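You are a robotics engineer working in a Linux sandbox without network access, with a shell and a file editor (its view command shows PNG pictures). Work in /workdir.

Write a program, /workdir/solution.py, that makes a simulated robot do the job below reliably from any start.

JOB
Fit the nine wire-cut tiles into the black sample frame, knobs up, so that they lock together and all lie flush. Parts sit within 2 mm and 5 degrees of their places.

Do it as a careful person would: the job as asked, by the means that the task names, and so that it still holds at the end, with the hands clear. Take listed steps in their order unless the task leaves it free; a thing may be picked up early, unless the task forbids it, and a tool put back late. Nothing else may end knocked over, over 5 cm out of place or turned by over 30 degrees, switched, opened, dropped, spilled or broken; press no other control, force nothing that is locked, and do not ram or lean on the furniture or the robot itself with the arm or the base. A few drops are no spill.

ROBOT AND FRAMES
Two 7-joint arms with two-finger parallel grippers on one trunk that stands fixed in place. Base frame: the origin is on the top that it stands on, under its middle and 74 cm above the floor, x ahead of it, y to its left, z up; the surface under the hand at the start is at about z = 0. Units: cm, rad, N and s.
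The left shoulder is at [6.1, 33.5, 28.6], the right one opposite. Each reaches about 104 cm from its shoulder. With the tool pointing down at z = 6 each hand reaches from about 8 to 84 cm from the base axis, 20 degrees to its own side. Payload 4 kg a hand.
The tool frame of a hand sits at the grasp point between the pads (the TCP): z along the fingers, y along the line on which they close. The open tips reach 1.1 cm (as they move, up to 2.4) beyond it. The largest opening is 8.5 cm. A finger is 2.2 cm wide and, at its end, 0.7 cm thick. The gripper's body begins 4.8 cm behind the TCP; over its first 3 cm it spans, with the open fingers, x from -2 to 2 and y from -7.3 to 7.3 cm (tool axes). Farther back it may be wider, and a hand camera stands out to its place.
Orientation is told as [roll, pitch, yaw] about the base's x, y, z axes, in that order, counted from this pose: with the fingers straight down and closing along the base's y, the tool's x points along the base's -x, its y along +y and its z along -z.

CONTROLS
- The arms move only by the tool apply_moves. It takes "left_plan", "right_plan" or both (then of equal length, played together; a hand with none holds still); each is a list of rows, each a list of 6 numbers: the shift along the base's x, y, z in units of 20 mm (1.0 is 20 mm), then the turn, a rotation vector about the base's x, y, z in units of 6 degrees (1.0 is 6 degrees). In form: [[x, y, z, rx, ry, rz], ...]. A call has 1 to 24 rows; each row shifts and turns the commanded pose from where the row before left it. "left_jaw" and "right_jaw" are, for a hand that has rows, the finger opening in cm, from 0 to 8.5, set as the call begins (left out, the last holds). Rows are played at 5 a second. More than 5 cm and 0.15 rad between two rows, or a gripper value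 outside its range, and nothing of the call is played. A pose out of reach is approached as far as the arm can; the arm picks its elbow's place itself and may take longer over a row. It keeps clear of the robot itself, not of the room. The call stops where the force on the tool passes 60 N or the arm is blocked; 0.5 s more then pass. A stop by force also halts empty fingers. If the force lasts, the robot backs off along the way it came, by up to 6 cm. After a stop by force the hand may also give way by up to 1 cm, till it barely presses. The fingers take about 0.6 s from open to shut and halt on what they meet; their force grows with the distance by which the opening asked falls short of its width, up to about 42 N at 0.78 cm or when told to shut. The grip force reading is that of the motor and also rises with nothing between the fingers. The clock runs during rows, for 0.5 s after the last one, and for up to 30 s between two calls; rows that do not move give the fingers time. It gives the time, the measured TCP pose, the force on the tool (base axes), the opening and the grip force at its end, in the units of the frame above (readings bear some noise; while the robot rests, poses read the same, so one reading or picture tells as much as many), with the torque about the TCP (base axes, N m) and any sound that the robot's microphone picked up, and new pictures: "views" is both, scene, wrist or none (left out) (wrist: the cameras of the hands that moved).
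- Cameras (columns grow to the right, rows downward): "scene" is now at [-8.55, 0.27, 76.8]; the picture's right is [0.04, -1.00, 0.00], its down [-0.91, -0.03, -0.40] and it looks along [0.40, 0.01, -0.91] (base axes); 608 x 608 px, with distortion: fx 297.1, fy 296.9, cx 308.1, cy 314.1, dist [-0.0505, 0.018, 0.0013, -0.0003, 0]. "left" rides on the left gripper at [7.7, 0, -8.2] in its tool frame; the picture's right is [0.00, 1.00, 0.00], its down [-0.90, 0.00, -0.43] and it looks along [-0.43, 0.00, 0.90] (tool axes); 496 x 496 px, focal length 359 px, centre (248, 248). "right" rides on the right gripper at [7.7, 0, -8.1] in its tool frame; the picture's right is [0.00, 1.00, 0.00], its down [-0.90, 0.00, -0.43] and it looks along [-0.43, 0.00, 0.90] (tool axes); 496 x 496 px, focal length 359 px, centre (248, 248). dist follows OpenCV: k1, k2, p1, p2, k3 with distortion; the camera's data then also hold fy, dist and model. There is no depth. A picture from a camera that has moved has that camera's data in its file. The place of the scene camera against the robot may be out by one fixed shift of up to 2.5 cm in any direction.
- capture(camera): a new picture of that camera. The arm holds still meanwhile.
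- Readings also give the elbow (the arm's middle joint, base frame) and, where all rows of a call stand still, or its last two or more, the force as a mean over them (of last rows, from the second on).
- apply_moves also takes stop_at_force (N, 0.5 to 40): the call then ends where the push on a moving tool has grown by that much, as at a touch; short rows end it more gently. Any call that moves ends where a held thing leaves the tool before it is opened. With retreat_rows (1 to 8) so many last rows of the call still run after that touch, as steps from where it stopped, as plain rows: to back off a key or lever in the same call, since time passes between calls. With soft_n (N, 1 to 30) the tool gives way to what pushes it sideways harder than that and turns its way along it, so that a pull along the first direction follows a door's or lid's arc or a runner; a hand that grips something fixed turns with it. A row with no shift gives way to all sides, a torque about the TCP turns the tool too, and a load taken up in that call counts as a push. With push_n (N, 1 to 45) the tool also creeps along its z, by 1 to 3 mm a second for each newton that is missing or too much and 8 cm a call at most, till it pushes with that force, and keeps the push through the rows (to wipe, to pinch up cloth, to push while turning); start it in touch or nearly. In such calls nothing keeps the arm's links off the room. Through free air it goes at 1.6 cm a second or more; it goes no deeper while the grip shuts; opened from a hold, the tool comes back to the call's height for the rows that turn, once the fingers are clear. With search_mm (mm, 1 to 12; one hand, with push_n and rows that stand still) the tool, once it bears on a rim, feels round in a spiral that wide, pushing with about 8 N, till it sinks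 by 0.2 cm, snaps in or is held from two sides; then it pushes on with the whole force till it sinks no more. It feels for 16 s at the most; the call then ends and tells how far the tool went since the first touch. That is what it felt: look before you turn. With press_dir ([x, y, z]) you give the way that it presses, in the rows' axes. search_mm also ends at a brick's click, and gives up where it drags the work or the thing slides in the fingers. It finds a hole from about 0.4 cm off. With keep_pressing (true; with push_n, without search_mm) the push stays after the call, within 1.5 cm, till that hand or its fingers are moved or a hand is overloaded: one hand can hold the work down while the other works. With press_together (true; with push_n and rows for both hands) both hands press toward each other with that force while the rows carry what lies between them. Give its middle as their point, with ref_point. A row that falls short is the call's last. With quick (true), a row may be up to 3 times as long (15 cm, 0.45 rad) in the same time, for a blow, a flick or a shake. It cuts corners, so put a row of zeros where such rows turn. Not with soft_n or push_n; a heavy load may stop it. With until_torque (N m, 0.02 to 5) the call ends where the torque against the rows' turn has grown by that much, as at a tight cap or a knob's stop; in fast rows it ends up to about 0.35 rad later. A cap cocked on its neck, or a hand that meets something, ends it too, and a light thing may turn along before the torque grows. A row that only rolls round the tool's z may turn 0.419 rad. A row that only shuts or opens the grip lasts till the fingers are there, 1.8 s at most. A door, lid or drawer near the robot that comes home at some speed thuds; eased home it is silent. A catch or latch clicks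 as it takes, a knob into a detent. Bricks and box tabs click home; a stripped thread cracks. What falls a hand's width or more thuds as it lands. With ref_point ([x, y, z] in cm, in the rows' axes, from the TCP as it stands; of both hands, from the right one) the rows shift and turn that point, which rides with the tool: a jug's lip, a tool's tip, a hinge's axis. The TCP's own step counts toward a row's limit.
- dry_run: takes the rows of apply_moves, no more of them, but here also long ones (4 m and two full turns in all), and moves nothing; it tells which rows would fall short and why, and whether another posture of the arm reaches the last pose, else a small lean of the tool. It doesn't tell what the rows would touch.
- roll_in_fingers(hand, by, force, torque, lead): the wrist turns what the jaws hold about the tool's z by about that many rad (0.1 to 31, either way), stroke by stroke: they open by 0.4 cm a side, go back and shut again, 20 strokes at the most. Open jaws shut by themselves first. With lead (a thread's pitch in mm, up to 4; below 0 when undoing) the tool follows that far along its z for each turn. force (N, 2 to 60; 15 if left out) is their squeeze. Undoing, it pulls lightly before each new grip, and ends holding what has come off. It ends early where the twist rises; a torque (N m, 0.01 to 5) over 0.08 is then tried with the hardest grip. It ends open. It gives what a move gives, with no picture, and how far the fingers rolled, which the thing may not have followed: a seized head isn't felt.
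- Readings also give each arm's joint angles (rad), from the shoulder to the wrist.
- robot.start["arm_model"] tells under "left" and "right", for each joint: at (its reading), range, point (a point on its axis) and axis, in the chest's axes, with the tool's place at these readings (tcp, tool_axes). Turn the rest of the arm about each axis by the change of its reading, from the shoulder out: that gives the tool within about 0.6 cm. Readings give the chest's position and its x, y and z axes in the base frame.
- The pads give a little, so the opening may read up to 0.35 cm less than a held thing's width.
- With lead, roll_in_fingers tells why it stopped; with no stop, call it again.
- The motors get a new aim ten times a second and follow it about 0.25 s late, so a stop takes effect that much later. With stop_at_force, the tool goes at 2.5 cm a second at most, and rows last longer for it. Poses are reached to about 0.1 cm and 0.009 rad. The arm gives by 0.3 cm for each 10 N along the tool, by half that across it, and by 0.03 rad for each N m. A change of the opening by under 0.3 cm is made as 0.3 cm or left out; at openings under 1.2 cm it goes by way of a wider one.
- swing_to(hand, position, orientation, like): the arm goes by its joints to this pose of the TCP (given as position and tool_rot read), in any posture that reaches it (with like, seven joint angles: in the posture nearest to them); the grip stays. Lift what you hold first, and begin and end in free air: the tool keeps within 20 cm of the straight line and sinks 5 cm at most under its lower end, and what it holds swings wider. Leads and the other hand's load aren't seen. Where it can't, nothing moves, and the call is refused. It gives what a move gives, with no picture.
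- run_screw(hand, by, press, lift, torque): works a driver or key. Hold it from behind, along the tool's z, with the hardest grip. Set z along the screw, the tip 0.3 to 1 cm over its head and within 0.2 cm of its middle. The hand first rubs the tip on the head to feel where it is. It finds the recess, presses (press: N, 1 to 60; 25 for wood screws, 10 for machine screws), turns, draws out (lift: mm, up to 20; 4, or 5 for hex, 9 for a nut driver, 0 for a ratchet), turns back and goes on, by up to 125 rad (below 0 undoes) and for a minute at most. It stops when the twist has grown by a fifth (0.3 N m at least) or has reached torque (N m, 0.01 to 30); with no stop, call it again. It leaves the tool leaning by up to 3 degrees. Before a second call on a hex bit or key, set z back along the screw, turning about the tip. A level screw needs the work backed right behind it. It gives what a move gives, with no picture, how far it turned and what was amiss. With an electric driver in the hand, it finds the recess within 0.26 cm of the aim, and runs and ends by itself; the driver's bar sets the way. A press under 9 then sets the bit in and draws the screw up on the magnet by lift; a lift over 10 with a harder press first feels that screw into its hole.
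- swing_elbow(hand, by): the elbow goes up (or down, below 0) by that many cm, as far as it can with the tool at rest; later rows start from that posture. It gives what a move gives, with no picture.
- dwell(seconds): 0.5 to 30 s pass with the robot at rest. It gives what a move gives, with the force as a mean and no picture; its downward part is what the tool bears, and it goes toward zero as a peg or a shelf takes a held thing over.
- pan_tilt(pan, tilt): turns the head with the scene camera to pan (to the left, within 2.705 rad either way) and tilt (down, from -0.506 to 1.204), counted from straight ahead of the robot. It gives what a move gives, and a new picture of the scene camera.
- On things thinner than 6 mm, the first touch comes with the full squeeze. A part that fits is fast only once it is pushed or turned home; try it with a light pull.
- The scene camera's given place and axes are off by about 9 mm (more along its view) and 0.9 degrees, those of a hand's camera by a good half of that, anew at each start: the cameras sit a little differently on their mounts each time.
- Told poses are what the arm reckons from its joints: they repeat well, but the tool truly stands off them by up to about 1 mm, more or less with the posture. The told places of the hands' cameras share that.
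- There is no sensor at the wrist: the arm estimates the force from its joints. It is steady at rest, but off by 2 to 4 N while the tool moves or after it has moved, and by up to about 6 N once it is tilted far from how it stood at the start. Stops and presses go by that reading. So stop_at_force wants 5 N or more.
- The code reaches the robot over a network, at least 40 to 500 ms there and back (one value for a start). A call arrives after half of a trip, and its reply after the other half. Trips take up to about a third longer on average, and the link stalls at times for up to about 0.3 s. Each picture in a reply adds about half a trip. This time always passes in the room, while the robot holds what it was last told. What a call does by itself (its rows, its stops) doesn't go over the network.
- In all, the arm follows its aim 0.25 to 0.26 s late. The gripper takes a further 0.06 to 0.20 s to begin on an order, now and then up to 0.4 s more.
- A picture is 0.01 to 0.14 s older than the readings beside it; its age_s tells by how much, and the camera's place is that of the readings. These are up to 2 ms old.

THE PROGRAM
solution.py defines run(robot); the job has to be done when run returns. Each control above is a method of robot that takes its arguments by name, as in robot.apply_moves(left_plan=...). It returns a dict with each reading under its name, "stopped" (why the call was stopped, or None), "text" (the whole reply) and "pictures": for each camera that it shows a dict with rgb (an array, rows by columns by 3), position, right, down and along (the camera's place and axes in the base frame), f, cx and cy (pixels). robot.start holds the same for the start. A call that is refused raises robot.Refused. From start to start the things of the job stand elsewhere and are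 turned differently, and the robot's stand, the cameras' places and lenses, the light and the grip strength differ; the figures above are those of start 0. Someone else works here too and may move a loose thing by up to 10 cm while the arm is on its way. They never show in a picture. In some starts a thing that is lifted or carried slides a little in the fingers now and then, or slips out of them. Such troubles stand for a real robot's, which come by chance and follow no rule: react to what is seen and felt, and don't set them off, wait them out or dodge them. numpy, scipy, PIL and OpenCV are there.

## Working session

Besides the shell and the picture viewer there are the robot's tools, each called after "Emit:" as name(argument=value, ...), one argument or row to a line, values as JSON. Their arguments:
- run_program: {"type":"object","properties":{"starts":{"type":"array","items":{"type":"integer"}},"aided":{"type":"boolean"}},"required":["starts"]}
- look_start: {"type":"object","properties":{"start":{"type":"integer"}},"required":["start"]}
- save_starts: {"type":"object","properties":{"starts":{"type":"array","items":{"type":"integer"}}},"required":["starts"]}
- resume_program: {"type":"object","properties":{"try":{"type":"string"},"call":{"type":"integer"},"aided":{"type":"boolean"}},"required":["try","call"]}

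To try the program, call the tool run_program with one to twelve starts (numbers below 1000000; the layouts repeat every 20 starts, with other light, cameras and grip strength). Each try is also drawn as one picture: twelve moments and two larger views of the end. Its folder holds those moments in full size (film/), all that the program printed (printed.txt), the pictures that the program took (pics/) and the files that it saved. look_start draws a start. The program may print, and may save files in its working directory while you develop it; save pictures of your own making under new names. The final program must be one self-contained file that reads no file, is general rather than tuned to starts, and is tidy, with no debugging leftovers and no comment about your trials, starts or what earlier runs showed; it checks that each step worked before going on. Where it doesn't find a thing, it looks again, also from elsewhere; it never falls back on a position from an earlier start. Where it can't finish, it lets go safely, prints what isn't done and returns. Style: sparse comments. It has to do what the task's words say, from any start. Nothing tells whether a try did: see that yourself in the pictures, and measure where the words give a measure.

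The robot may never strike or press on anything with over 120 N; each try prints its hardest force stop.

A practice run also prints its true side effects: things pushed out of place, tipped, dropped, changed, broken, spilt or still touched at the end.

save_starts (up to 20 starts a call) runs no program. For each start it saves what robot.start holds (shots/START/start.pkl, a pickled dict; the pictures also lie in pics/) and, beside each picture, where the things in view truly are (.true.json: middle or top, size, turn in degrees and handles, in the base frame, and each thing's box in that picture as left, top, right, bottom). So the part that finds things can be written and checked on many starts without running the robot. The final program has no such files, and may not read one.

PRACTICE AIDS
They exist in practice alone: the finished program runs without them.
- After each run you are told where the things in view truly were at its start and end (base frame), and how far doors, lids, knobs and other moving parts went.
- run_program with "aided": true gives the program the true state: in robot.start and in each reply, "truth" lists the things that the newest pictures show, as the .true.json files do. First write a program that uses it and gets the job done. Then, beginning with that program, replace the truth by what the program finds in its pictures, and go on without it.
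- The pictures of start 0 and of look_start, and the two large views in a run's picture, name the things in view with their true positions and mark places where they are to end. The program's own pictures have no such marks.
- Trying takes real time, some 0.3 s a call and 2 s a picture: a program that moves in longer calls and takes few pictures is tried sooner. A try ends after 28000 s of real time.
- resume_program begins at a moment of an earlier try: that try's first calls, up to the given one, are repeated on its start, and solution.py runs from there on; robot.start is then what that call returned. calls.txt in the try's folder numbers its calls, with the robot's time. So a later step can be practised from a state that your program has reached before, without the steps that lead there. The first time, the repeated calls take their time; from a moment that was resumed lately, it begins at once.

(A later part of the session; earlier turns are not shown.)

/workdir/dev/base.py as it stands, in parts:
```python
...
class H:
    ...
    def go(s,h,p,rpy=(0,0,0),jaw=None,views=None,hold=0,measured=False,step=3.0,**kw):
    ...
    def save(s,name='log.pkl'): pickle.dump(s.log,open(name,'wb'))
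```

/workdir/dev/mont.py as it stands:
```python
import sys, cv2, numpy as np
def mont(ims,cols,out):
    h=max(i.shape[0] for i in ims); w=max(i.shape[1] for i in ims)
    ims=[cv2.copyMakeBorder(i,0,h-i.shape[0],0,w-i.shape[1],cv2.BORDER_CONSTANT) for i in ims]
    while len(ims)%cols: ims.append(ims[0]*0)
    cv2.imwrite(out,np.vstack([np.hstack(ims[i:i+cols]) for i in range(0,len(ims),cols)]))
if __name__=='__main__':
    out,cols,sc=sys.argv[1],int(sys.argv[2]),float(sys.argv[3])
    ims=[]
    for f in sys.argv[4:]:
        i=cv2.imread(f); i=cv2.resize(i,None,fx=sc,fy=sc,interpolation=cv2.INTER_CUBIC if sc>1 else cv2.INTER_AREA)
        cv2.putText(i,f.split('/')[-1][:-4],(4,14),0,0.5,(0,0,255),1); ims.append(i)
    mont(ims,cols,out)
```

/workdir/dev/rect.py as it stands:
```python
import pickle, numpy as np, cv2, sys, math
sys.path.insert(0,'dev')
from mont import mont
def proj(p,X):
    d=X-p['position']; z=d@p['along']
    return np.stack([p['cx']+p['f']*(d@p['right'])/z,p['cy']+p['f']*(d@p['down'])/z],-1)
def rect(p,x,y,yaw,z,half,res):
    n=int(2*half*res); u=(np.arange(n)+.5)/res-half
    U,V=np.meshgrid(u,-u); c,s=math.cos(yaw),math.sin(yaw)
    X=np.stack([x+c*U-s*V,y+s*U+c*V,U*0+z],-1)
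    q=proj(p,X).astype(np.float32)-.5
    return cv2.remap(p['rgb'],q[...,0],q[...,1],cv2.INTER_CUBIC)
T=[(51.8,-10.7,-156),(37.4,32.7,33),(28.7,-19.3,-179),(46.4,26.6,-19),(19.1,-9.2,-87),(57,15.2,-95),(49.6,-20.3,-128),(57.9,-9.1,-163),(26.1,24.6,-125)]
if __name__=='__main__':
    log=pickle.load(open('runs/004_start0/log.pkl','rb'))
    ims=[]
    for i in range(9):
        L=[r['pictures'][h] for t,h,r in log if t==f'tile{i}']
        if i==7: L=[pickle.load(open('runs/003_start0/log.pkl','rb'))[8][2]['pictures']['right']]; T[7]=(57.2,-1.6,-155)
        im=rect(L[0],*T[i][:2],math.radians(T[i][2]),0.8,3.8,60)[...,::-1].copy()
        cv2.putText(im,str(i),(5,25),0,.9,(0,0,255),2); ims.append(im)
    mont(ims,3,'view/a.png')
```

View /workdir/view/a.png

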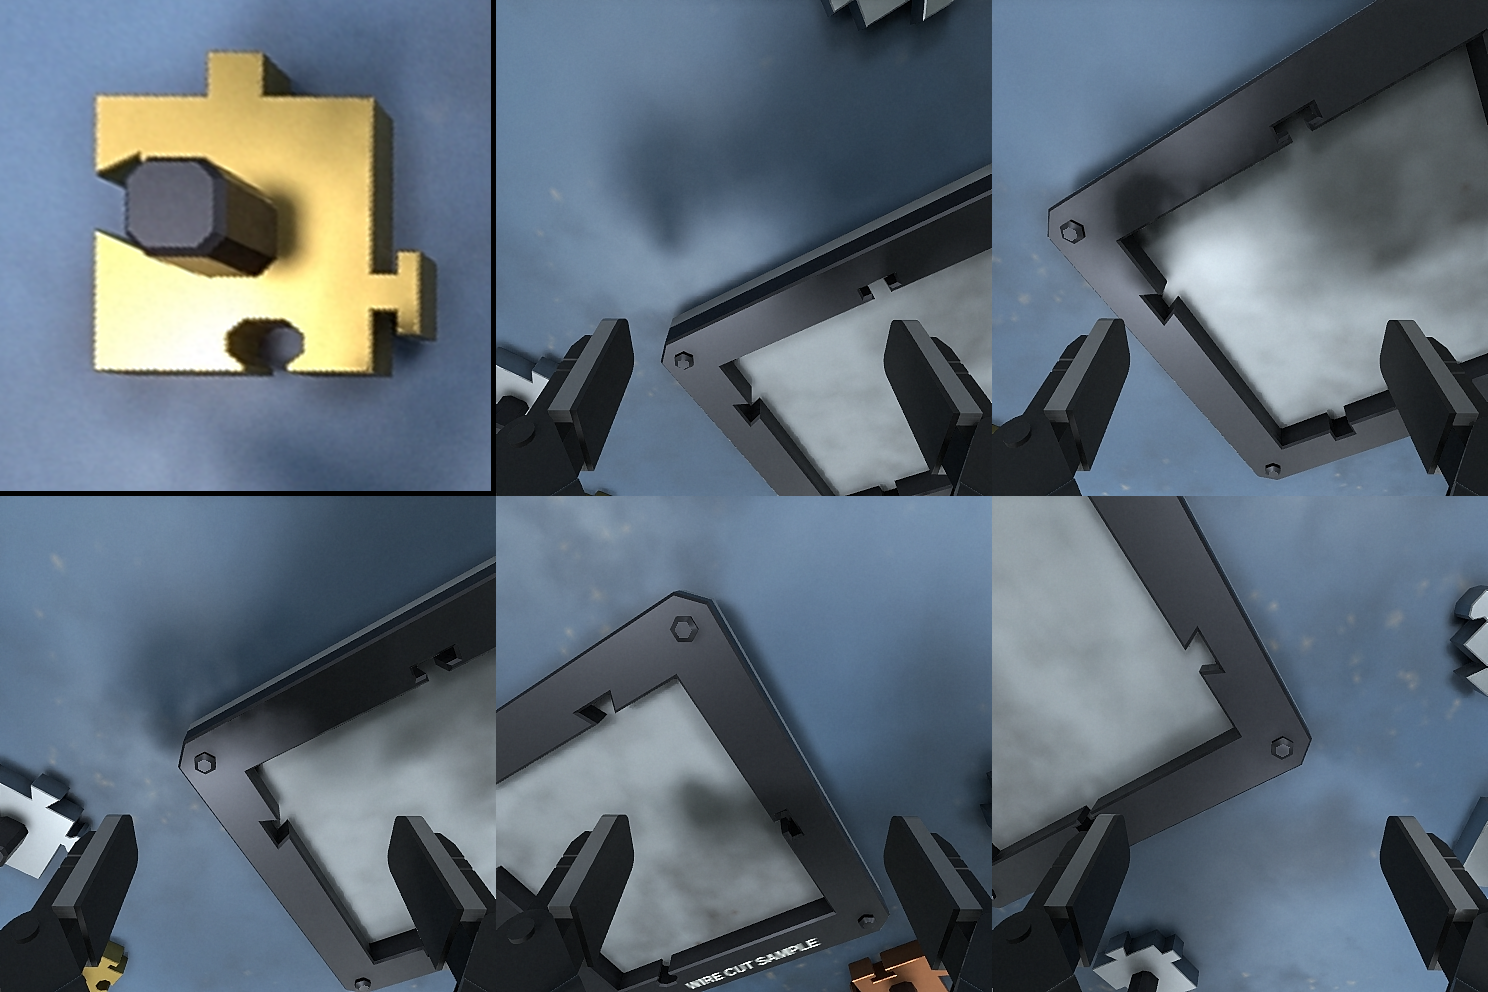

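```bash
cd /workdir && python3 - <<'E'
import pickle
log=pickle.load(open('runs/004_start0/log.pkl','rb'))
for t,h,r in log[:24]+log[36:44]:
    print(t,h,r[h+'_position'],r[h+'_tool_rot'],r[h+'_joint angles'],r['time_s'],r['stopped'])
print([k for k in log[15][2]]); print(log[15][2]['text'][:600])
for t,h,r in log:
    ex=[l for l in r['text'].split('\n') if not l.startswith(('time_s','left_','right_','chest','head'))]
    if ex: print(t,ex)
E
cat runs/004_start0/printed.txt | head
```

```text
tile1 left [42.66, 32.73, 4.97] [0.0, 0.0, 0.0] [-0.305, 0.62, -0.428, 2.098, 0.501, 0.524, 2.649] 6.2 None
tile1 left [37.37, 37.99, 4.97] [0.0, 0.002, 1.572] [-0.18, 0.511, -0.023, 2.265, 0.028, 0.365, 1.703] 9.9 None
tile1 left [32.15, 32.67, 5.03] [0.001, 0.005, -3.14] [0.284, 0.463, 0.363, 2.456, -0.586, 0.293, 0.607] 13.6 None
tile1 left [37.45, 27.43, 5.02] [0.002, 0.0, -1.57] [0.805, 0.651, 0.888, 2.286, -0.934, 0.625, -0.773] 17.2 None
tile3 left [46.38, 21.34, 4.97] [0.002, 0.0, -1.57] [0.864, 0.798, 0.897, 1.958, -0.867, 0.824, -1.044] 21.9 None
tile3 left [41.1, 26.64, 4.98] [0.002, -0.002, 3.142] [0.524, 0.588, 0.478, 2.155, -0.545, 0.518, 0.368] 25.6 None
tile3 left [46.43, 31.92, 4.96] [0.0, 0.0, 1.571] [0.051, 0.616, 0.038, 1.988, -0.044, 0.539, 1.588] 29.2 None
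tile3 left [51.72, 26.57, 5.0] [0.0, 0.0, -0.002] [-0.105, 0.738, -0.37, 1.778, 0.387, 0.698, 2.665] 33.0 None
tile5 left [62.3, 15.2, 4.98] [0.0, 0.0, -0.002] [0.122, 0.956, -0.368, 1.26, 0.36, 0.988, 2.599] 37.8 None
tile5 left [57.02, 20.49, 5.01] [-0.002, 0.0, 1.567] [0.251, 0.796, 0.021, 1.552, -0.021, 0.792, 1.353] 41.6 None
tile5 left [51.75, 15.2, 5.01] [0.003, 0.003, -3.141] [0.646, 0.768, 0.442, 1.7, -0.443, 0.77, 0.009] 45.3 None
tile5 left [57.02, 9.93, 4.93] [0.0, 0.002, -1.571] [0.852, 0.986, 0.824, 1.429, -0.771, 1.068, -1.445] 49.0 None
tile8 left [26.08, 19.23, 4.98] [0.0, 0.0, -1.571] [0.941, 0.457, 0.449, 2.508, -0.74, 0.288, -1.384] 55.6 None
tile8 left [24.53, 20.84, 5.03] [-0.009, 0.002, -2.092] [-0.202, 0.77, -1.148, 2.529, 1.283, 0.723, -3.058] 61.3 None
tile8 left [29.79, 26.14, 5.07] [-0.006, -0.002, 2.616] [-0.564, 0.995, -1.372, 2.456, 1.312, 1.021, -1.232] 65.0 None
tile8 left [35.04, 20.91, 5.09] [-0.009, 0.0, 1.047] [-0.443, 1.211, -1.503, 2.257, 1.335, 1.293, 0.326] 68.7 None
frame left [40.63, -7.54, 14.99] [-0.006, 0.0, 1.049] [0.271, 1.133, -1.436, 1.407, 1.124, 1.517, 0.457] 73.4 None
frame left [39.11, -7.53, 9.13] [-0.008, 0.0, 1.049] [0.278, 1.203, -1.381, 1.51, 1.196, 1.414, 0.37] 75.3 None
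frame left [37.96, -11.04, 5.54] [-0.006, 0.0, 1.049] [0.372, 1.258, -1.321, 1.452, 1.232, 1.37, 0.342] 77.0 None
frame left [37.96, -4.01, 5.55] [-0.008, 0.0, 1.049] [0.206, 1.23, -1.356, 1.667, 1.251, 1.335, 0.295] 78.9 None
frame left [41.12, -7.49, 5.54] [-0.006, 0.0, 1.049] [0.272, 1.257, -1.332, 1.485, 1.239, 1.368, 0.408] 80.6 None
frame left [39.09, -6.08, 15.03] [-0.007, 0.004, 2.618] [0.281, 0.969, -1.213, 1.482, 0.925, 1.337, -1.045] 84.3 None
frame left [39.07, -7.57, 9.07] [-0.007, 0.004, 2.616] [0.328, 1.059, -1.148, 1.503, 1.004, 1.246, -1.098] 86.2 None
frame left [42.56, -8.81, 5.54] [-0.007, 0.004, 2.616] [0.351, 1.14, -1.093, 1.398, 1.038, 1.229, -1.023] 87.9 None
tile0 right [57.11, -10.72, 4.98] [-0.002, -0.002, -0.002] [-0.04, 1.072, -0.929, 1.396, 0.899, 1.122, 2.114] 134.3 None
tile0 right [51.87, -15.96, 5.06] [0.002, -0.003, -1.572] [-0.003, 0.833, -0.588, 1.672, 0.6, 0.824, 0.714] 138.1 None
tile0 right [46.48, -10.68, 5.04] [-0.002, -0.002, 3.14] [0.384, 0.709, -0.176, 1.782, 0.18, 0.667, -0.66] 141.8 None
tile0 right [51.87, -5.43, 4.97] [0.002, -0.002, 1.572] [0.682, 0.82, 0.248, 1.518, -0.248, 0.834, -1.913] 145.5 None
tile2 right [28.66, -13.97, 4.97] [0.002, -0.002, 1.573] [0.848, 0.489, 0.206, 2.34, -0.305, 0.335, -1.946] 151.1 None
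tile2 right [23.46, -19.25, 5.04] [0.002, -0.003, 3.138] [-0.188, 0.998, -1.405, 2.529, 1.333, 1.021, -2.225] 158.2 None
tile2 right [28.67, -24.52, 5.04] [0.002, 0.0, -1.571] [-0.499, 1.223, -1.585, 2.473, 1.34, 1.309, -0.375] 161.9 None
tile2 right [34.04, -19.23, 5.02] [0.002, 0.0, -0.002] [-0.368, 1.403, -1.672, 2.257, 1.377, 1.541, 1.244] 165.6 None
['stopped', 'text', 'time_s', 'left_position', 'left_tool_rot', 'left_ft_force', 'left_mean force', 'left_wrist_torque', 'left_grip_width', 'left_grip_force', 'left_joint angles', 'left_elbow', 'right_position', 'right_tool_rot', 'right_ft_force', 'right_mean force', 'right_wrist_torque', 'right_grip_width', 'right_grip_force', 'right_joint angles', 'right_elbow', "left joints allow a turn about the tool's z of", 'chest position', 'chest axes', 'head pan, tilt', 'pictures']
time_s: 68.7
left_position: [35.04, 20.91, 5.09]
left_tool_rot: [-0.009, 0.0, 1.047]
left_ft_force: [1.0, 0.8, 0.8]
left_mean force: [0.66, 1.61, 0.81]
left_wrist_torque: [0.0, 0.22, 0.2]
left_grip_width: 8.51
left_grip_force: 0.0
left_joint angles: [-0.443, 1.211, -1.503, 2.257, 1.335, 1.293, 0.326]
left_elbow: [40.89, 50.8, 44.0]
right_position: [47.49, -26.52, 32.58]
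right_tool_rot: [-0.002, 0.0, -0.002]
right_ft_force: [0.4, 0.1, 0.4]
right_mean force: [0.26, -0.04, 0.25]
right_wrist_torque: [0.0, 0.06, 0.03]
right_grip_width: 8.51
right_grip_force: 0.0
right_joint angles: [-0.625, 0.576, 
tile1 ["left joints allow a turn about the tool's z of: [1.047, -6.283]"]
tile1 ["left joints allow a turn about the tool's z of: [2.618, -6.109]"]
tile1 ["left joints allow a turn about the tool's z of: [4.363, -4.538]"]
tile1 ["left joints allow a turn about the tool's z of: [6.109, -2.618]"]
tile3 ["left joints allow a turn about the tool's z of: [5.934, -2.269]"]
tile3 ["left joints allow a turn about the tool's z of: [4.363, -4.189]"]
tile3 ["left joints allow a turn about the tool's z of: [2.618, -5.76]"]
tile3 ["left joints allow a turn about the tool's z of: [1.047, -6.283]"]
tile5 ["left joints allow a turn about the tool's z of: [0.873, -6.283]"]
tile5 ["left joints allow a turn about the tool's z of: [2.443, -5.236]"]
tile5 ["left joints allow a turn about the tool's z of: [4.363, -3.665]"]
tile5 ["left joints allow a turn about the tool's z of: [5.76, -1.745]"]
tile8 ["left joints allow a turn about the tool's z of: [6.283, -2.269]"]
tile8 ['left hand out of reach, approached as far as the arm can: row 5 (row 5: joint 4, 7 at its end (1 is at the shoulder); short by 0.8 cm and 0.14 rad)', "left joints allow a turn about the tool's z of: [6.283, -0.349]"]
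tile8 ["left joints allow a turn about the tool's z of: [4.538, -4.712]"]
tile8 ["left joints allow a turn about the tool's z of: [2.793, -6.109]"]
frame ["left joints allow a turn about the tool's z of: [2.618, -5.061]"]
frame ["left joints allow a turn about the tool's z of: [2.793, -5.061]"]
frame ["left joints allow a turn about the tool's z of: [2.793, -4.887]"]
frame ["left joints allow a turn about the tool's z of: [2.793, -5.236]"]
frame ["left joints allow a turn about the tool's z of: [2.618, -5.061]"]
frame ["left joints allow a turn about the tool's z of: [4.363, -3.491]"]
frame ["left joints allow a turn about the tool's z of: [4.189, -3.491]"]
frame ["left joints allow a turn about the tool's z of: [4.189, -3.491]"]
frame ["left joints allow a turn about the tool's z of: [4.363, -3.491]"]
frame ["left joints allow a turn about the tool's z of: [4.363, -3.491]"]
frame ["left joints allow a turn about the tool's z of: [5.934, -1.92]"]
frame ["left joints allow a turn about the tool's z of: [5.76, -1.92]"]
frame ["left joints allow a turn about the tool's z of: [5.76, -2.094]"]
frame ["left joints allow a turn about the tool's z of: [5.76, -1.745]"]
frame ["left joints allow a turn about the tool's z of: [5.934, -1.92]"]
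frame ["left joints allow a turn about the tool's z of: [6.283, -0.175]"]
frame ["left joints allow a turn about the tool's z of: [6.283, -0.349]"]
frame ["left joints allow a turn about the tool's z of: [6.283, -0.349]"]
frame ["left joints allow a turn about the tool's z of: [6.283, -0.349]"]
frame ["left joints allow a turn about the tool's z of: [6.283, -0.349]"]
tile0 ["right joints allow a turn about the tool's z of: [6.283, -1.047]"]
tile0 ["right joints allow a turn about the tool's z of: [5.061, -2.793]"]
tile0 ["right joints allow a turn about the tool's z of: [3.491, -4.538]"]
tile0 ["right joints allow a turn about the tool's z of: [1.745, -5.934]"]
tile2 ["right joints allow a turn about the tool's z of: [2.094, -6.283]"]
tile2 ["right joints allow a turn about the tool's z of: [1.047, -5.411]"]
tile2 ["right joints allow a turn about the tool's z of: [5.76, -3.665]"]
tile2 ["right joints allow a turn about the tool's z of: [6.283, -1.92]"]
tile4 ["right joints allow a turn about the tool's z of: [6.283, -2.269]"]
tile4 ["right joints allow a turn about the tool's z of: [3.142, -4.363]"]
tile4 ["right joints allow a turn about the tool's z of: [3.142, -6.109]"]
tile4 ["right joints allow a turn about the tool's z of: [1.396, -6.283]"]
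tile6 ["right joints allow a turn about the tool's z of: [2.094, -5.934]"]
tile6 ["right joints allow a turn about the tool's z of: [3.84, -4.538]"]
tile6 ["right joints allow a turn about the tool's z of: [5.411, -2.618]"]
tile6 ["right joints allow a turn about the tool's z of: [6.283, -1.047]"]
tile7 ["right joints allow a turn about the tool's z of: [5.934, -0.873]"]
tile7 ["right joints allow a turn about the tool's z of: [4.712, -2.618]"]
tile7 ["right joints allow a turn about the tool's z of: [3.142, -4.363]"]
tile7 ["right joints allow a turn about the tool's z of: [1.222, -5.76]"]
frame ["right joints allow a turn about the tool's z of: [1.745, -6.283]"]
frame ["right joints allow a turn about the tool's z of: [1.745, -6.283]"]
frame ["right joints allow a turn about the tool's z of: [3.316, -5.061]"]
frame ["right joints allow a turn about the tool's z of: [3.316, -4.887]"]
frame ["right joints allow a turn about the tool's z of: [5.061, -3.491]"]
frame ["right joints allow a turn about the tool's z of: [4.887, -3.491]"]
frame ["right joints allow a turn about the tool's z of: [6.283, -1.745]"]
frame ["right joints allow a turn about the tool's z of: [6.283, -1.92]"]
```

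```bash
cd /workdir && cat > dev/measure.py <<'E'
import sys; sys.path.insert(0,'dev')
import pickle, math, numpy as np, cv2
from scipy.spatial.transform import Rotation as Rot
from mont import mont
from rect import T
T[7]=(57.2,-1.6,-155)
P0=dict(pitch=4.5,gap=.1,th=.8,top=1.6,floor=.8,out=9.4,ch=.5,o1=.5,o2=.95,
 Sw=.46,Sh=.7,Dn=.38,Dw=.71,Dh=.7,Tn=.32,Tv=.35,Tw=.69,Th=.75,Rn=.34,Rv0=.2,Rw=.6,Rv1=.4,Rv2=.6,Rt=.3,Rh=.82,kn=.7,kc=.35,kz=2.6,fgap=.1)
J=[(0,0,3,'R',2),(0,0,0,'D',-1),(2,0,2,'T',-1),(2,0,1,'R',1),(1,0,1,'S',-1),(0,1,3,'T',0),(1,1,2,'R',0),(1,1,0,'D',1),(2,1,0,'T',-2),(2,1,1,'S',0),(2,2,1,'D',-2),(2,2,2,'R',-1),(1,2,3,'T',-1),(1,2,2,'S',1),(0,2,3,'D',0),(0,2,2,'S',-2)]
N=np.array([[1,0],[0,1],[-1,0],[0,-1.]])
def prof(k,p):
    h={'S':[(p['Sw'],0),(p['Sw'],p['Sh'])],'D':[(p['Dn'],0),(p['Dw'],p['Dh'])],
       'T':[(p['Tn'],0),(p['Tn'],p['Tv']),(p['Tw'],p['Tv']),(p['Tw'],p['Th'])],
       'R':[(p['Rn'],0),(p['Rn'],p['Rv0']),(p['Rw'],p['Rv1']),(p['Rw'],p['Rv2']),(p['Rt'],p['Rh'])]}[k]
    return np.array([(-u,v) for u,v in h]+h[::-1])
def outline(c,half,p,grow):
    pts=[]
    for s in range(4):
        n=N[s]; t=N[(s+1)%4]; pts.append(c+half*(n-t))
        for (i,j,sd,k,o) in J:
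            m=(np.array([i,j])-1+N[sd]/2)*p['pitch']+abs(N[(sd+1)%4])*np.sign(o)*[0,p['o1'],p['o2']][abs(o)]
            if sd%2==s%2 and abs((m-c)@n-half)<.01 and abs((m-c)@t)<half:
                pts+= [m+u*t+v*N[sd] for u,v in prof(k,p)]
    q=np.array(pts)-c
    d=np.roll(q,-1,0)-q; d/=np.linalg.norm(d,axis=1)[:,None]; n=np.c_[d[:,1],-d[:,0]]; m=np.roll(n,1,0)
    return q+grow*(n+m)/(1+(n*m).sum(1))[:,None]
def octa(a,c): return np.array([v for s in range(4) for v in (a*N[s]-(a-c)*N[(s+1)%4],a*N[s]+(a-c)*N[(s+1)%4])])
def loops(o,p):
    if o==9:
        return [(outline(np.zeros(2),1.5*p['pitch'],p,p['fgap']/2)[::-1],p['top'],'top'),(octa(p['out'],p['ch']),p['top'],'top'),(outline(np.zeros(2),1.5*p['pitch'],p,p['fgap']/2)[::-1],p['floor'],'bot')]
    c=(np.array([o//3,o%3])-1.)*p['pitch']
    return [(outline(c,p['pitch']/2,p,-p['gap']/2),p['th'],'top'),(octa(p['kn'],p['kc']),p['kz'],'knob')]
def samp(o,p,idx=None):
    L=loops(o,p)
    if idx is None:
        idx=[]
        for li,(q,z,k) in enumerate(L):
            for e in range(len(q)):
                l=np.linalg.norm(q[(e+1)%len(q)]-q[e]); 
                if l<.15 or (k=='bot' and l<2): continue
                m=min(.12,l*.45) if k!='bot' else .9
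                n=max(1,int((l-2*m)/(.25 if o==9 and l>2 else .12))+1)
                for f in ((m+(l-2*m)*(np.arange(n)+.5)/n)/l): idx.append((li,e,f))
        idx=np.array(idx)
    X=np.zeros((len(idx),3)); D=np.zeros((len(idx),3))
    for li,(q,z,k) in enumerate(L):
        s=idx[:,0]==li; e=idx[s,1].astype(int); a,b=q[e],q[(e+1)%len(q)]
        X[s,:2]=a+(b-a)*idx[s,2:]; X[s,2]=z; D[s,:2]=(b-a)/np.linalg.norm(b-a,axis=1)[:,None]
    return X,D,idx
log=pickle.load(open('runs/004_start0/log.pkl','rb')); l3=pickle.load(open('runs/003_start0/log.pkl','rb'))
V=[]
for t,h,r in log+[x for x in l3 if x[0]=='tile7']:
    o=9 if t=='frame' else int(t[4])
    if o==7 and 'taken' not in r: continue
    p=r['pictures'][h]; R=np.array([p['right'],p['down'],p['along']]); u,_,vt=np.linalg.svd(R)
    V.append(dict(o=o,h=int(h=='right'),R=u@vt,C=p['position'],img=cv2.GaussianBlur(p['rgb'].astype(np.float32),(0,0),.6),rgb=p['rgb']))
names=list(P0); ns=len(names)
pose0=np.array([[x,y,math.radians(a)] for x,y,a in T]+[[35.5,-3.8,-math.pi/2]])
# layout: shape | 2x(6 cam, f, k1, bleed) | 10x3 pose | views x6
iC=ns; iO=iC+18; iV=iO+30; x=np.zeros(iV+6*len(V)); x[:ns]=list(P0.values()); x[iO:iV]=pose0.ravel()
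def cam(x,vi):
    v=V[vi]; c=x[iC+9*v['h']:][:9]; e=x[iV+6*vi:][:6]
    return Rot.from_rotvec(c[3:6]+e[3:]).as_matrix()@v['R'], v['C']+(c[:3]+e[:3])@v['R'],358.6*(1+c[6]),c[7],c[8]
def world(x,o,X,D):
    a=x[iO+3*o:][:3]; R=Rot.from_rotvec([0,0,a[2]]).as_matrix(); return X@R.T+[a[0],a[1],0],D@R.T
def pr(c,X):
    d=(X-c[1])@c[0].T; q=d[:,:2]/d[:,2:]; return 247.5+c[2]*q*(1+c[3]*(q*q).sum(1))[:,None]
FM=np.zeros((496,496),np.uint8)
cv2.fillPoly(FM,[np.array([(0,395),(85,305),(145,305),(145,380),(95,496),(0,496)]),np.array([(496,390),(425,305),(360,305),(360,370),(420,496),(496,496)])],1)
def match(x,vi,rad):
    v=V[vi]; o=v['o']; p=dict(zip(names,x)); X0,D0,idx=samp(o,p); X,D=world(x,o,X0,D0); c=cam(x,vi)
    q=pr(c,X); t=pr(c,X+.01*D)-q; t/=np.linalg.norm(t,axis=1)[:,None]; n=np.c_[-t[:,1],t[:,0]]
    ok=(q>8).all(1)&(q<488).all(1); qi=q.clip(0,495).astype(int); ok&=FM[qi[:,1],qi[:,0]]==0
    nw=np.c_[D[:,1],-D[:,0]]; face=((c[1]-X)[:,:2]*nw).sum(1)/(c[1][2]-X[:,2])
    if o<9:
        k=octa(.75,.3); K,_=world(x,o,np.r_[np.c_[k,np.full(8,.8)],np.c_[k,np.full(8,2.7)]],np.zeros((16,3)))
        hull=cv2.convexHull(pr(c,K).astype(np.float32))
        ins=np.array([cv2.pointPolygonTest(hull,tuple(a),True)>-3 for a in q]); ok&=np.where(idx[:,0]==0,~ins,face<-.05)
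        if rad>5: ok&=idx[:,0]==0
    else: ok&=(idx[:,0]<2)|((face>.2)&(rad<6))
    s=np.arange(-rad-1,rad+1.01,.25)
    pf=sum(cv2.remap(v['img'],*(q[:,None]+s[None,:,None]*n[:,None]+a*t[:,None]).astype(np.float32).transpose(2,0,1),cv2.INTER_CUBIC) for a in(-1,0,1))/3
    g=np.linalg.norm(pf[:,4:]-pf[:,:-4],axis=2); s=s[2:-2]
    k=(np.minimum(g,25+.01*g)*np.exp(-.5*(s/rad/.8)**2)*g**.2).argmax(1); r=np.arange(len(k))
    for _ in range(8): k=k.clip(1,len(s)-2); k=k+np.argmax(np.c_[g[r,k-1],g[r,k],g[r,k+1]],1)-1
    ok&=(k>0)&(k<len(s)-1); k=k.clip(1,len(s)-2); a,b,cc=g[r,k-1],g[r,k],g[r,k+1]; ok&=b>6
    off=s[k]+.25*.5*(a-cc)/np.minimum(a-2*b+cc,-1e-6)
    return idx[ok],(q+off[:,None]*n)[ok],n[ok]
def res(x,vi,m,S=None):
    o=V[vi]['o']; X,D=S if S else samp(o,dict(zip(names,x)),m[0])[:2]; X,D=world(x,o,X,D); c=cam(x,vi)
    return ((m[1]-pr(c,X))*m[2]).sum(1)-c[4]*(o<9)*(m[0][:,0]==0)
x0=x.copy()
def solve(rad,ss,sv):
    global x
    sig=np.r_[[ss]*ns,[.6,.6,.6,.01,.01,.01,.004,.004,.3]*2,[1,1,.1]*10,[sv*.04,sv*.04,sv*.04,sv*.001,sv*.001,sv*.001]*len(V)]
    if ss<.01: sig[[names.index(k) for k in('top','out')]]=.3
    M=[match(x,vi,rad) for vi in range(len(V))]
    A=np.diag(1/sig**2); b=(x0-x)/sig**2; allr=[]
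    for vi,m in enumerate(M):
        if len(m[0])<5: continue
        v=V[vi]; S=samp(v['o'],dict(zip(names,x)),m[0])[:2]; r=res(x,vi,m,S); allr.append(r)
        ids=[i for i in range(ns) if sig[i]>1e-3]+list(range(iC+9*v['h'],iC+9*v['h']+9))+list(range(iO+3*v['o'],iO+3*v['o']+3))+list(range(iV+6*vi,iV+6*vi+6))
        Jm=[]
        for i in ids:
            y=x.copy(); y[i]+=1e-5; Jm.append((res(y,vi,m,S if i>=ns else None)-r)/1e-5)
        Jm=np.array(Jm).T; w=1/(1+(r/(rad/5))**2)/(rad/3)**2
        A[np.ix_(ids,ids)]+=Jm.T@(Jm*w[:,None]); b[ids]-=Jm.T@(w*r)
    x=x+np.linalg.solve(A,b); r=np.concatenate(allr); print(rad,len(r),np.median(abs(r)).round(3))
def draw(vi):
    v=V[vi]; im=cv2.resize(v['rgb'][...,::-1],None,fx=3,fy=3,interpolation=cv2.INTER_CUBIC); c=cam(x,vi)
    for q,z,k in loops(v['o'],dict(zip(names,x))):
        Q=pr(c,world(x,v['o'],np.c_[q,np.full(len(q),z)],np.zeros((len(q),3)))[0])
        cv2.polylines(im,[(((Q+.5)*3-.5)*16).astype(np.int32)],True,(0,0,255),1,cv2.LINE_AA,4)
    return im
if __name__=='__main__':
    for o in range(9):
        q=loops(o,P0)[0][0]; m=(q.min(0)+q.max(0))/2; a=pose0[o,2]
        x[iO+3*o:iO+3*o+2]-=np.array([[math.cos(a),-math.sin(a)],[math.sin(a),math.cos(a)]])@m
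    x0=x.copy()
    for rad in (20,20,16,16,12,12,10,10,8,8,6,6): solve(rad,1e-4,.3)
    for rad in (5,5,4,4,3,3,2.5,2.5,2,2,2): solve(rad,.2,1)
    print({k:round(v,3) for k,v in zip(names,x)}); print(x[iC:iO].reshape(2,9).round(4)); print(x[iO:iV].reshape(10,3).round(3)); print(x[iV:].reshape(-1,6).std(0).round(4))
    pickle.dump(x,open('dev/x.pkl','wb'))
    fi=[i for i,v in enumerate(V) if v['o']==9]
    ims=[draw(i)[60:700,420:1060] for i in (0,4,[i for i,v in enumerate(V) if v['o']==4][0])]+[cv2.resize(draw(fi[k]),(640,640),interpolation=cv2.INTER_AREA) for k in (1,3,21)]
    mont(ims,3,'view/a.png')
E
time python3 dev/measure.py | sed 's/np.float64//g'
```

```text
20 11080 9.849
20 11619 8.884
16 11099 6.277
16 11339 4.22
12 10287 2.442
12 10526 2.082
10 10041 1.438
10 10154 1.106
8 9651 0.795
8 9691 0.708
6 9141 0.616
6 9132 0.57
5 10096 0.63
5 10140 0.462
4 9898 0.371
4 9866 0.329
3 9526 0.288
3 9481 0.263
2.5 9387 0.242
2.5 9330 0.226
2 9249 0.21
2 9203 0.199
2 9271 0.196
{'pitch': (4.49), 'gap': (0.127), 'th': (0.866), 'top': (1.589), 'floor': (1.022), 'out': (8.763), 'ch': (0.35), 'o1': (0.511), 'o2': (0.92), 'Sw': (0.46), 'Sh': (0.713), 'Dn': (0.386), 'Dw': (0.708), 'Dh': (0.713), 'Tn': (0.33), 'Tv': (0.353), 'Tw': (0.691), 'Th': (0.763), 'Rn': (0.329), 'Rv0': (0.141), 'Rw': (0.589), 'Rv1': (0.381), 'Rv2': (0.613), 'Rt': (0.297), 'Rh': (0.836), 'kn': (0.682), 'kc': (0.294), 'kz': (2.449), 'fgap': (0.181)}
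[[-7.343e-01 -2.532e-01 -5.903e-01  5.900e-03 -2.570e-02  4.430e-02
   2.150e-02  1.310e-02  2.012e-01]
 [ 6.340e-01  1.321e-01  4.660e-01  4.200e-03  8.600e-03  2.250e-02
   2.000e-04 -4.500e-03  4.664e-01]]
[[ 52.362 -10.97   -2.701]
 [ 37.147  33.006   0.628]
 [ 28.459 -19.762  -3.114]
 [ 46.237  26.23   -0.287]
 [ 19.244  -9.277  -1.509]
 [ 57.375  14.826  -1.61 ]
 [ 49.086 -20.493  -2.212]
 [ 57.542  -1.161  -2.692]
 [ 25.671  24.344  -2.124]
 [ 34.952  -3.914  -1.522]]
[0.0612 0.0396 0.0413 0.0006 0.0009 0.0004]
real	0m32.756s
user	0m35.430s
sys	0m0.444s
```

View /workdir/view/a.png

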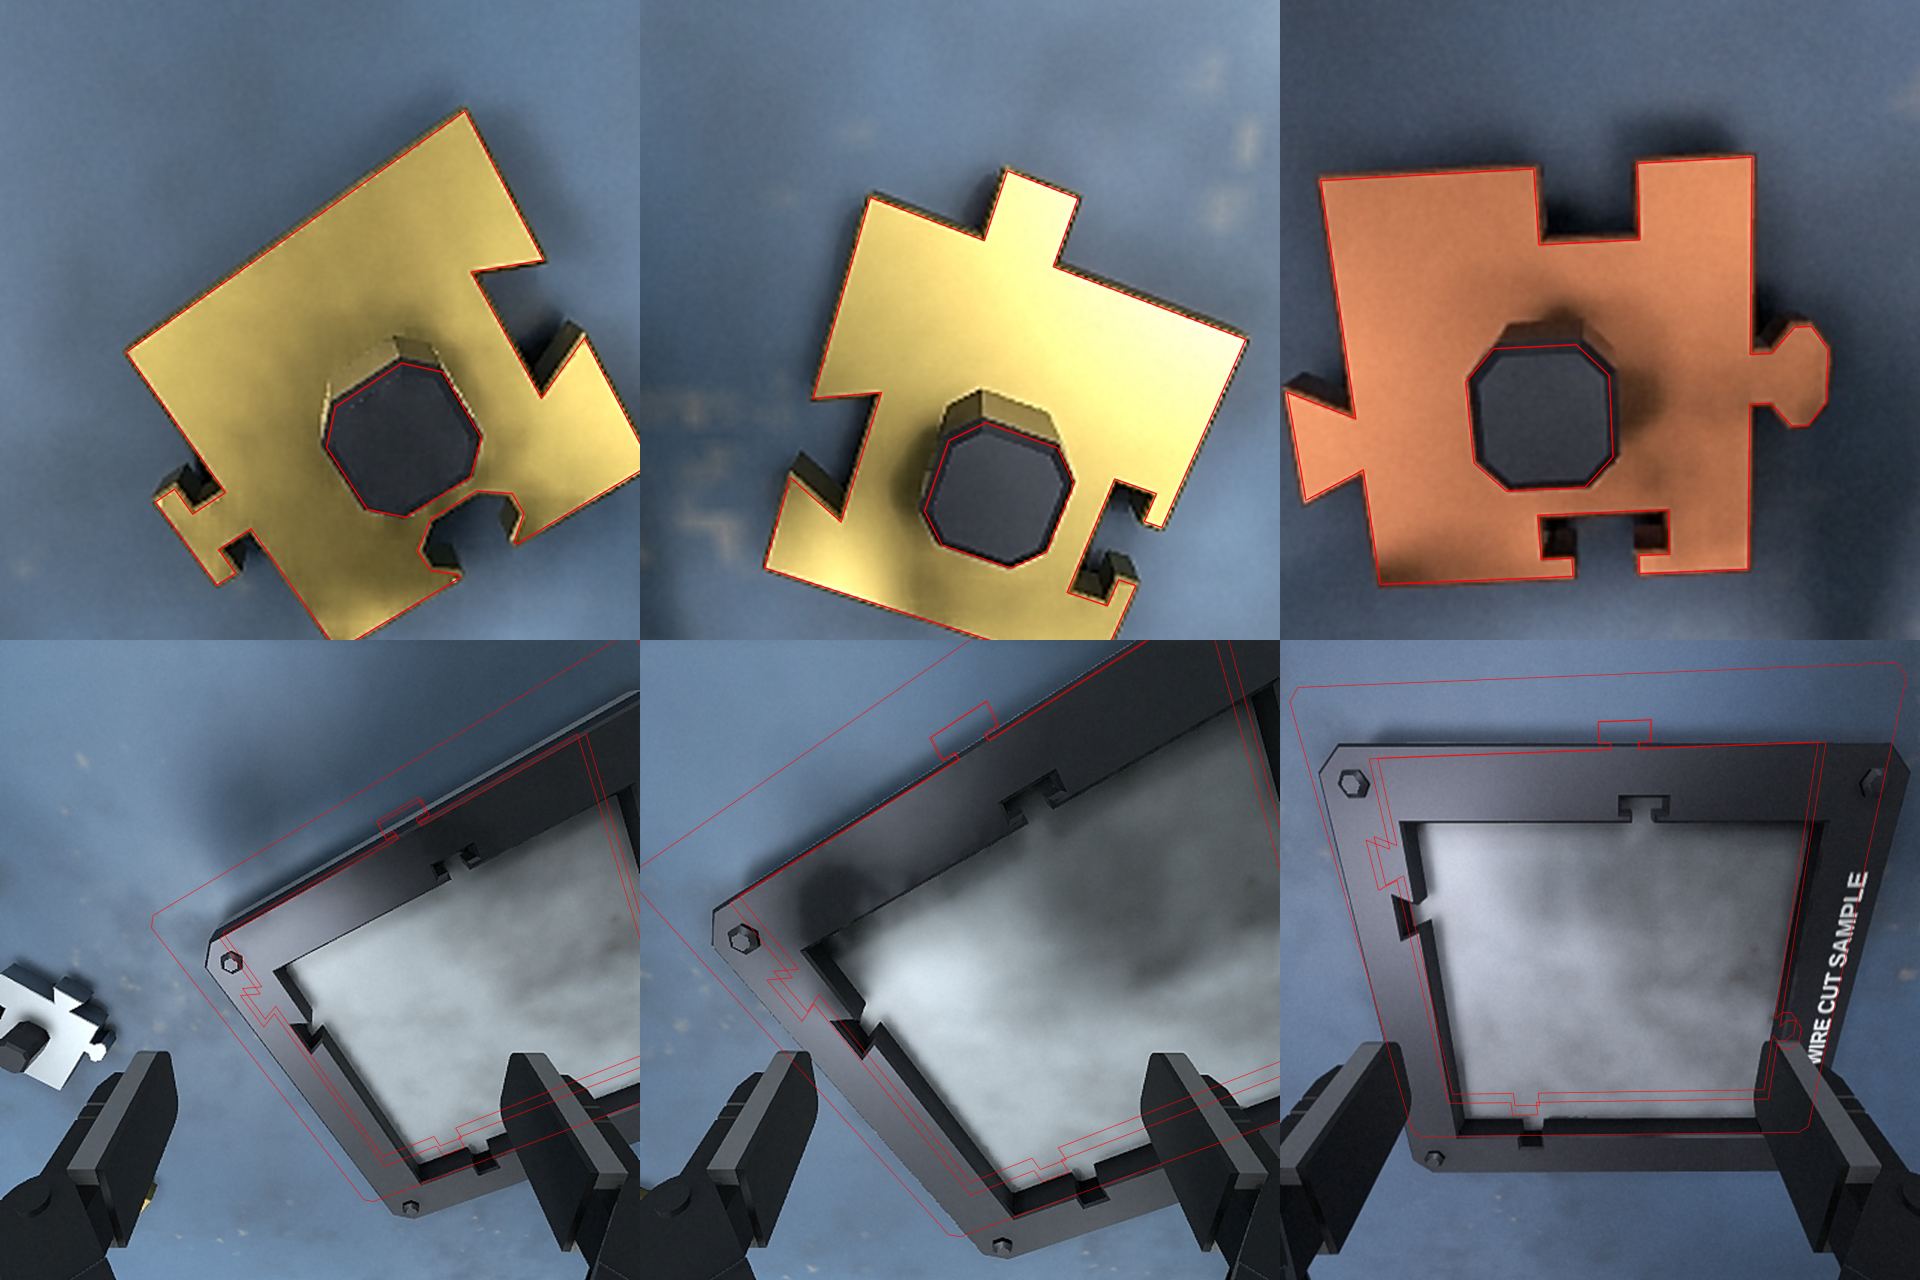

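```bash
cd /workdir && python3 - <<'E'
import pickle, numpy as np
l3=pickle.load(open('runs/003_start0/log.pkl','rb'))
p=[r['pictures'][h] for t,h,r in l3 if t=='frame'][0]
for u,v in [(168,70),(431,70),(187,292),(394,292),(124,40),(480,40)]:
    d=p['along']+p['right']*(u-248)/p['f']+p['down']*(v-248)/p['f']; print((p['position']+d*(1.6-p['position'][2])/d[2]).round(2))
E
sed -i 's/\[35.5,-3.8,-math.pi\/2\]/[36.0,-2.0,-math.pi\/2]/; s/out=9.4/out=9.1/' dev/measure.py
python3 dev/measure.py | sed 's/np.float64//g' | tail -18
```

```text
[28.06 -8.01  1.6 ]
[28.08  5.47  1.6 ]
[41.45 -8.04  1.6 ]
[41.47  5.91  1.6 ]
[ 26.72 -10.06   1.6 ]
[26.75  7.61  1.6 ]
2.5 11526 0.167
2 11377 0.158
2 11428 0.149
2 11388 0.144
{'pitch': (4.473), 'gap': (0.13), 'th': (0.903), 'top': (1.837), 'floor': (0.581), 'out': (8.944), 'ch': (0.129), 'o1': (0.509), 'o2': (0.914), 'Sw': (0.457), 'Sh': (0.709), 'Dn': (0.388), 'Dw': (0.706), 'Dh': (0.712), 'Tn': (0.328), 'Tv': (0.352), 'Tw': (0.687), 'Th': (0.761), 'Rn': (0.328), 'Rv0': (0.134), 'Rw': (0.588), 'Rv1': (0.381), 'Rv2': (0.613), 'Rt': (0.296), 'Rh': (0.832), 'kn': (0.705), 'kc': (0.301), 'kz': (2.441), 'fgap': (0.124)}
[[-0.5171 -0.2515 -0.1903  0.0046  0.0076  0.014  -0.011  -0.0058  0.3133]
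 [ 0.4481  0.2057  0.5995 -0.0027 -0.0055  0.0097 -0.0089 -0.0067  0.4719]]
[[ 52.359 -10.972  -2.707]
 [ 37.161  33.016   0.588]
 [ 28.458 -19.757  -3.121]
 [ 46.222  26.238  -0.327]
 [ 19.242  -9.277  -1.515]
 [ 57.358  14.813  -1.65 ]
 [ 49.086 -20.488  -2.218]
 [ 57.5    -1.156  -2.701]
 [ 25.539  24.442  -2.163]
 [ 35.804  -2.026  -1.559]]
[0.0396 0.0392 0.0359 0.0006 0.0006 0.0004]
```

```bash
cd /workdir && sed -i 's/\[36.0,-2.0,-math.pi\/2\]/[35.3,-1.6,-math.pi\/2]/; s/out=9.1,ch=.5/out=8.9,ch=.5/; s/th=.8,top=1.6,floor=.8/th=.9,top=1.6,floor=.7/' dev/measure.py
python3 - <<'E'
import re
s=open('dev/measure.py').read()
s=s.replace("for rad in (20,20,16,16,12,12,10,10,8,8,6,6): solve(rad,1e-4,.3)","""x[iC:iC+6]=[-.5,-.25,-.1,.0046,.007,.014]; x[iC+9:iC+15]=[.45,.2,.6,-.003,-.005,.01]
    x[iO:iO+27]=pickle.load(open('dev/x.pkl','rb'))[iO:iO+27]
    for rad in (20,20,16,16,12,12,10,10,8,8,6,6): solve(rad,1e-4,.3)""")
s=s.replace("ims=[draw(i)[60:700,420:1060] for i in (0,4,[i for i,v in enumerate(V) if v['o']==4][0])]+[","ims=[")
open('dev/measure.py','w').write(s)
E
python3 dev/measure.py | sed 's/np.float64//g' | tail -16
```

```text
2 16484 0.192
2 16460 0.182
{'pitch': (4.417), 'gap': (0.133), 'th': (0.951), 'top': (1.826), 'floor': (0.609), 'out': (8.884), 'ch': (0.807), 'o1': (0.503), 'o2': (0.897), 'Sw': (0.452), 'Sh': (0.702), 'Dn': (0.38), 'Dw': (0.707), 'Dh': (0.701), 'Tn': (0.323), 'Tv': (0.352), 'Tw': (0.681), 'Th': (0.753), 'Rn': (0.325), 'Rv0': (0.135), 'Rw': (0.581), 'Rv1': (0.371), 'Rv2': (0.606), 'Rt': (0.293), 'Rh': (0.822), 'kn': (0.696), 'kc': (0.298), 'kz': (2.467), 'fgap': (0.189)}
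[[-0.455  -0.2749 -0.1526  0.0061  0.011   0.0051 -0.0052 -0.0069  0.4137]
 [ 0.445   0.1896  0.6999 -0.0028 -0.0027  0.0009 -0.0092 -0.0037  0.5308]]
[[ 52.349 -10.974  -2.716]
 [ 37.167  33.015   0.578]
 [ 28.456 -19.747  -3.13 ]
 [ 46.222  26.244  -0.337]
 [ 19.239  -9.276  -1.525]
 [ 57.351  14.815  -1.659]
 [ 49.09  -20.481  -2.227]
 [ 57.436  -1.211  -2.711]
 [ 25.611  24.453  -2.173]
 [ 34.53   -2.025  -1.569]]
[0.0355 0.0327 0.0399 0.0007 0.0005 0.0004]
```

View /workdir/view/a.png

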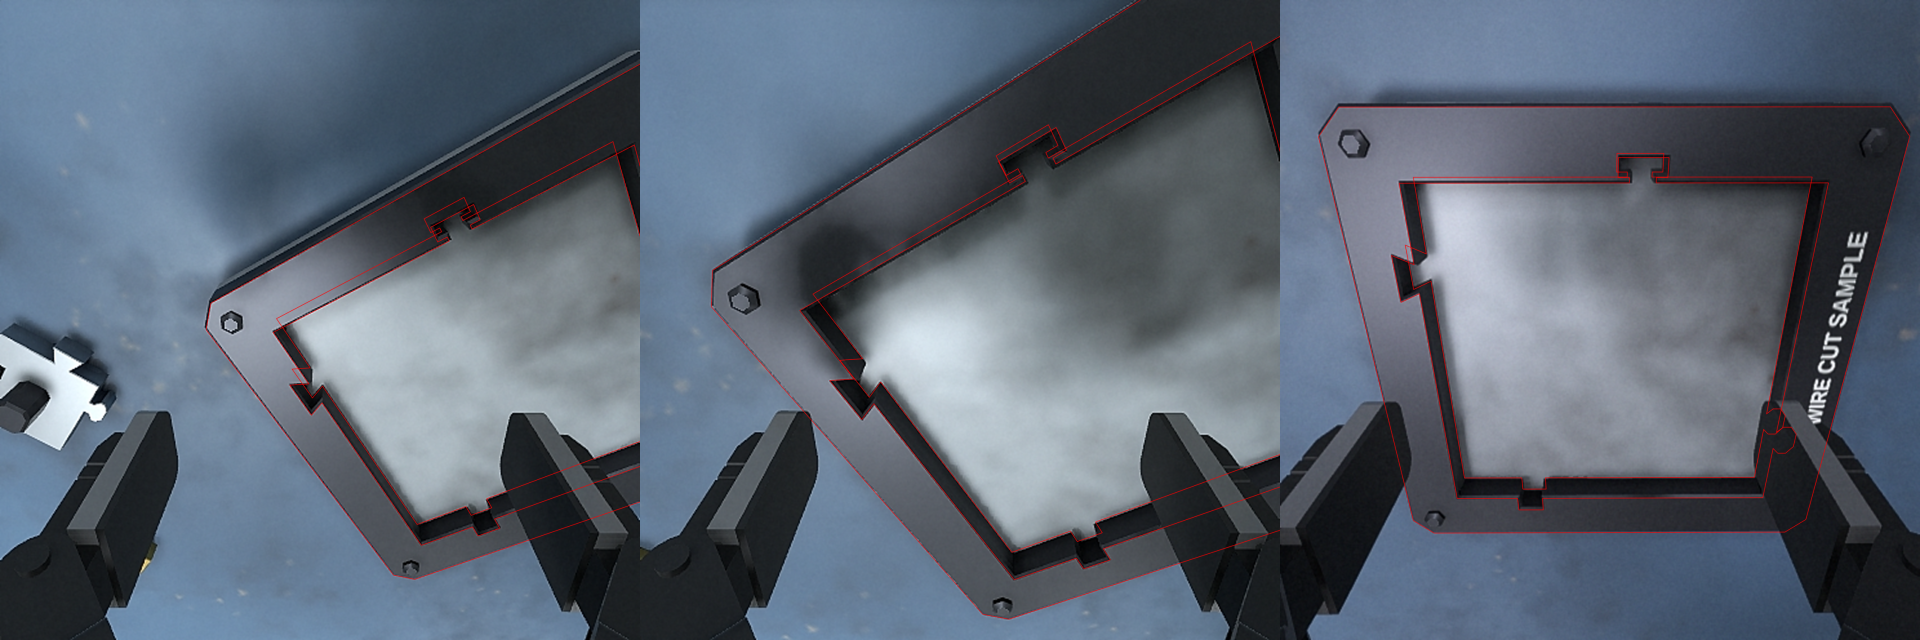

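```bash
cd /workdir && cat > dev/p3.py <<'E'
def run(robot):
    h=H(robot)
    def shot(hand,p,yaw,tag,jaw=None):
        r=h.go(hand,p,(0,0,yaw),hold=2,views='wrist',jaw=jaw)
        r.pop('truth',None); h.log.append((tag,hand,r)); return r
    def touch(hand,x,y,z,tag,yaw):
        h.go(hand,[x,y,8],(0,0,yaw),jaw=0,measured=True); h.go(hand,[x,y,z+.5],(0,0,yaw),hold=3)
        out=[]
        for k in range(9):
            r=robot.apply_moves(**{hand+'_plan':[[0,0,-.06,0,0,0]]+[[0]*6]*3}); h.last=r
            out.append((r[hand+'_position'][2],r[hand+'_mean force'][2]))
            if r[hand+'_mean force'][2]>12: break
        print(tag,out)
        h.go(hand,[x,y,8],(0,0,yaw),measured=True)
    L='left'; Y=math.pi/2
    h.go('right',[35,-45,25])
    for p in ([34.5,-1,12],[34.5,-1,20],[34.5,-1,30],[44.5,-1,22],[24.5,-1,22],[34.5,7,22],[34.5,-7,22]): shot(L,p,Y,'frame')
    touch(L,34.5,14,2.4,'table',Y); touch(L,34.5,-2,3.1,'floor',Y); touch(L,34.5,5.8,4.2,'rim',Y); touch(L,34.5,11,2.4,'table',Y)
    h.go(L,[46.22,26.24,9],(0,0,Y),measured=True)
    touch(L,46.22,26.24,5.1,'knob',Y)
    Y=-.337+math.pi/2
    shot(L,[46.22,26.24,8],Y,'pre',jaw=3.5)
    shot(L,[46.22,26.24,3.9],Y,'pre')
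    r=robot.apply_moves(left_plan=[[0]*6]*4,left_jaw=0,views='wrist'); print(r['text'][:330]); h.log.append(('grip',L,r))
    shot(L,[46.22,26.24,8],Y,'held')
    Y=-1.569+math.pi
    r=shot(L,[34.53-4.45,-2.02,8],Y,'held')
    r=shot(L,[34.53-4.45,-2.02,6.0],Y,'held')
    for d in ([1,0,0],[-1,0,0],[0,1,0],[0,-1,0]):
        out=[]
        for k in range(6):
            r=robot.apply_moves(left_plan=[list(np.array(d)*.01)+[0,0,0],[0]*6]); out.append(r['left_position'])
        print(d,out)
    h.go(L,[34.53-4.45,-2.02,8],(0,0,Y))
    Y=-.337+math.pi/2
    h.go(L,[46.22,26.24,8],(0,0,Y)); h.go(L,[46.22,26.24,3.92],(0,0,Y),hold=2)
    r=robot.apply_moves(left_plan=[[0]*6]*4,left_jaw=3); h.go(L,[46.22,26.24,12],(0,0,Y))
    for rows in ([[-20,-8,0,0,0,0]],[[-21,-8,-4,0,0,0],[0,-2,0,0,0,0]],[[-14,6,-4,0,0,0]],[[0,0,0,0,0,45]]):
        r=robot.dry_run(left_plan=rows); r.pop('truth',None); print(rows,r['text'],list(r))
    h.save()
E
cat dev/base.py dev/p3.py > solution.py
```

```text
(no output)
```

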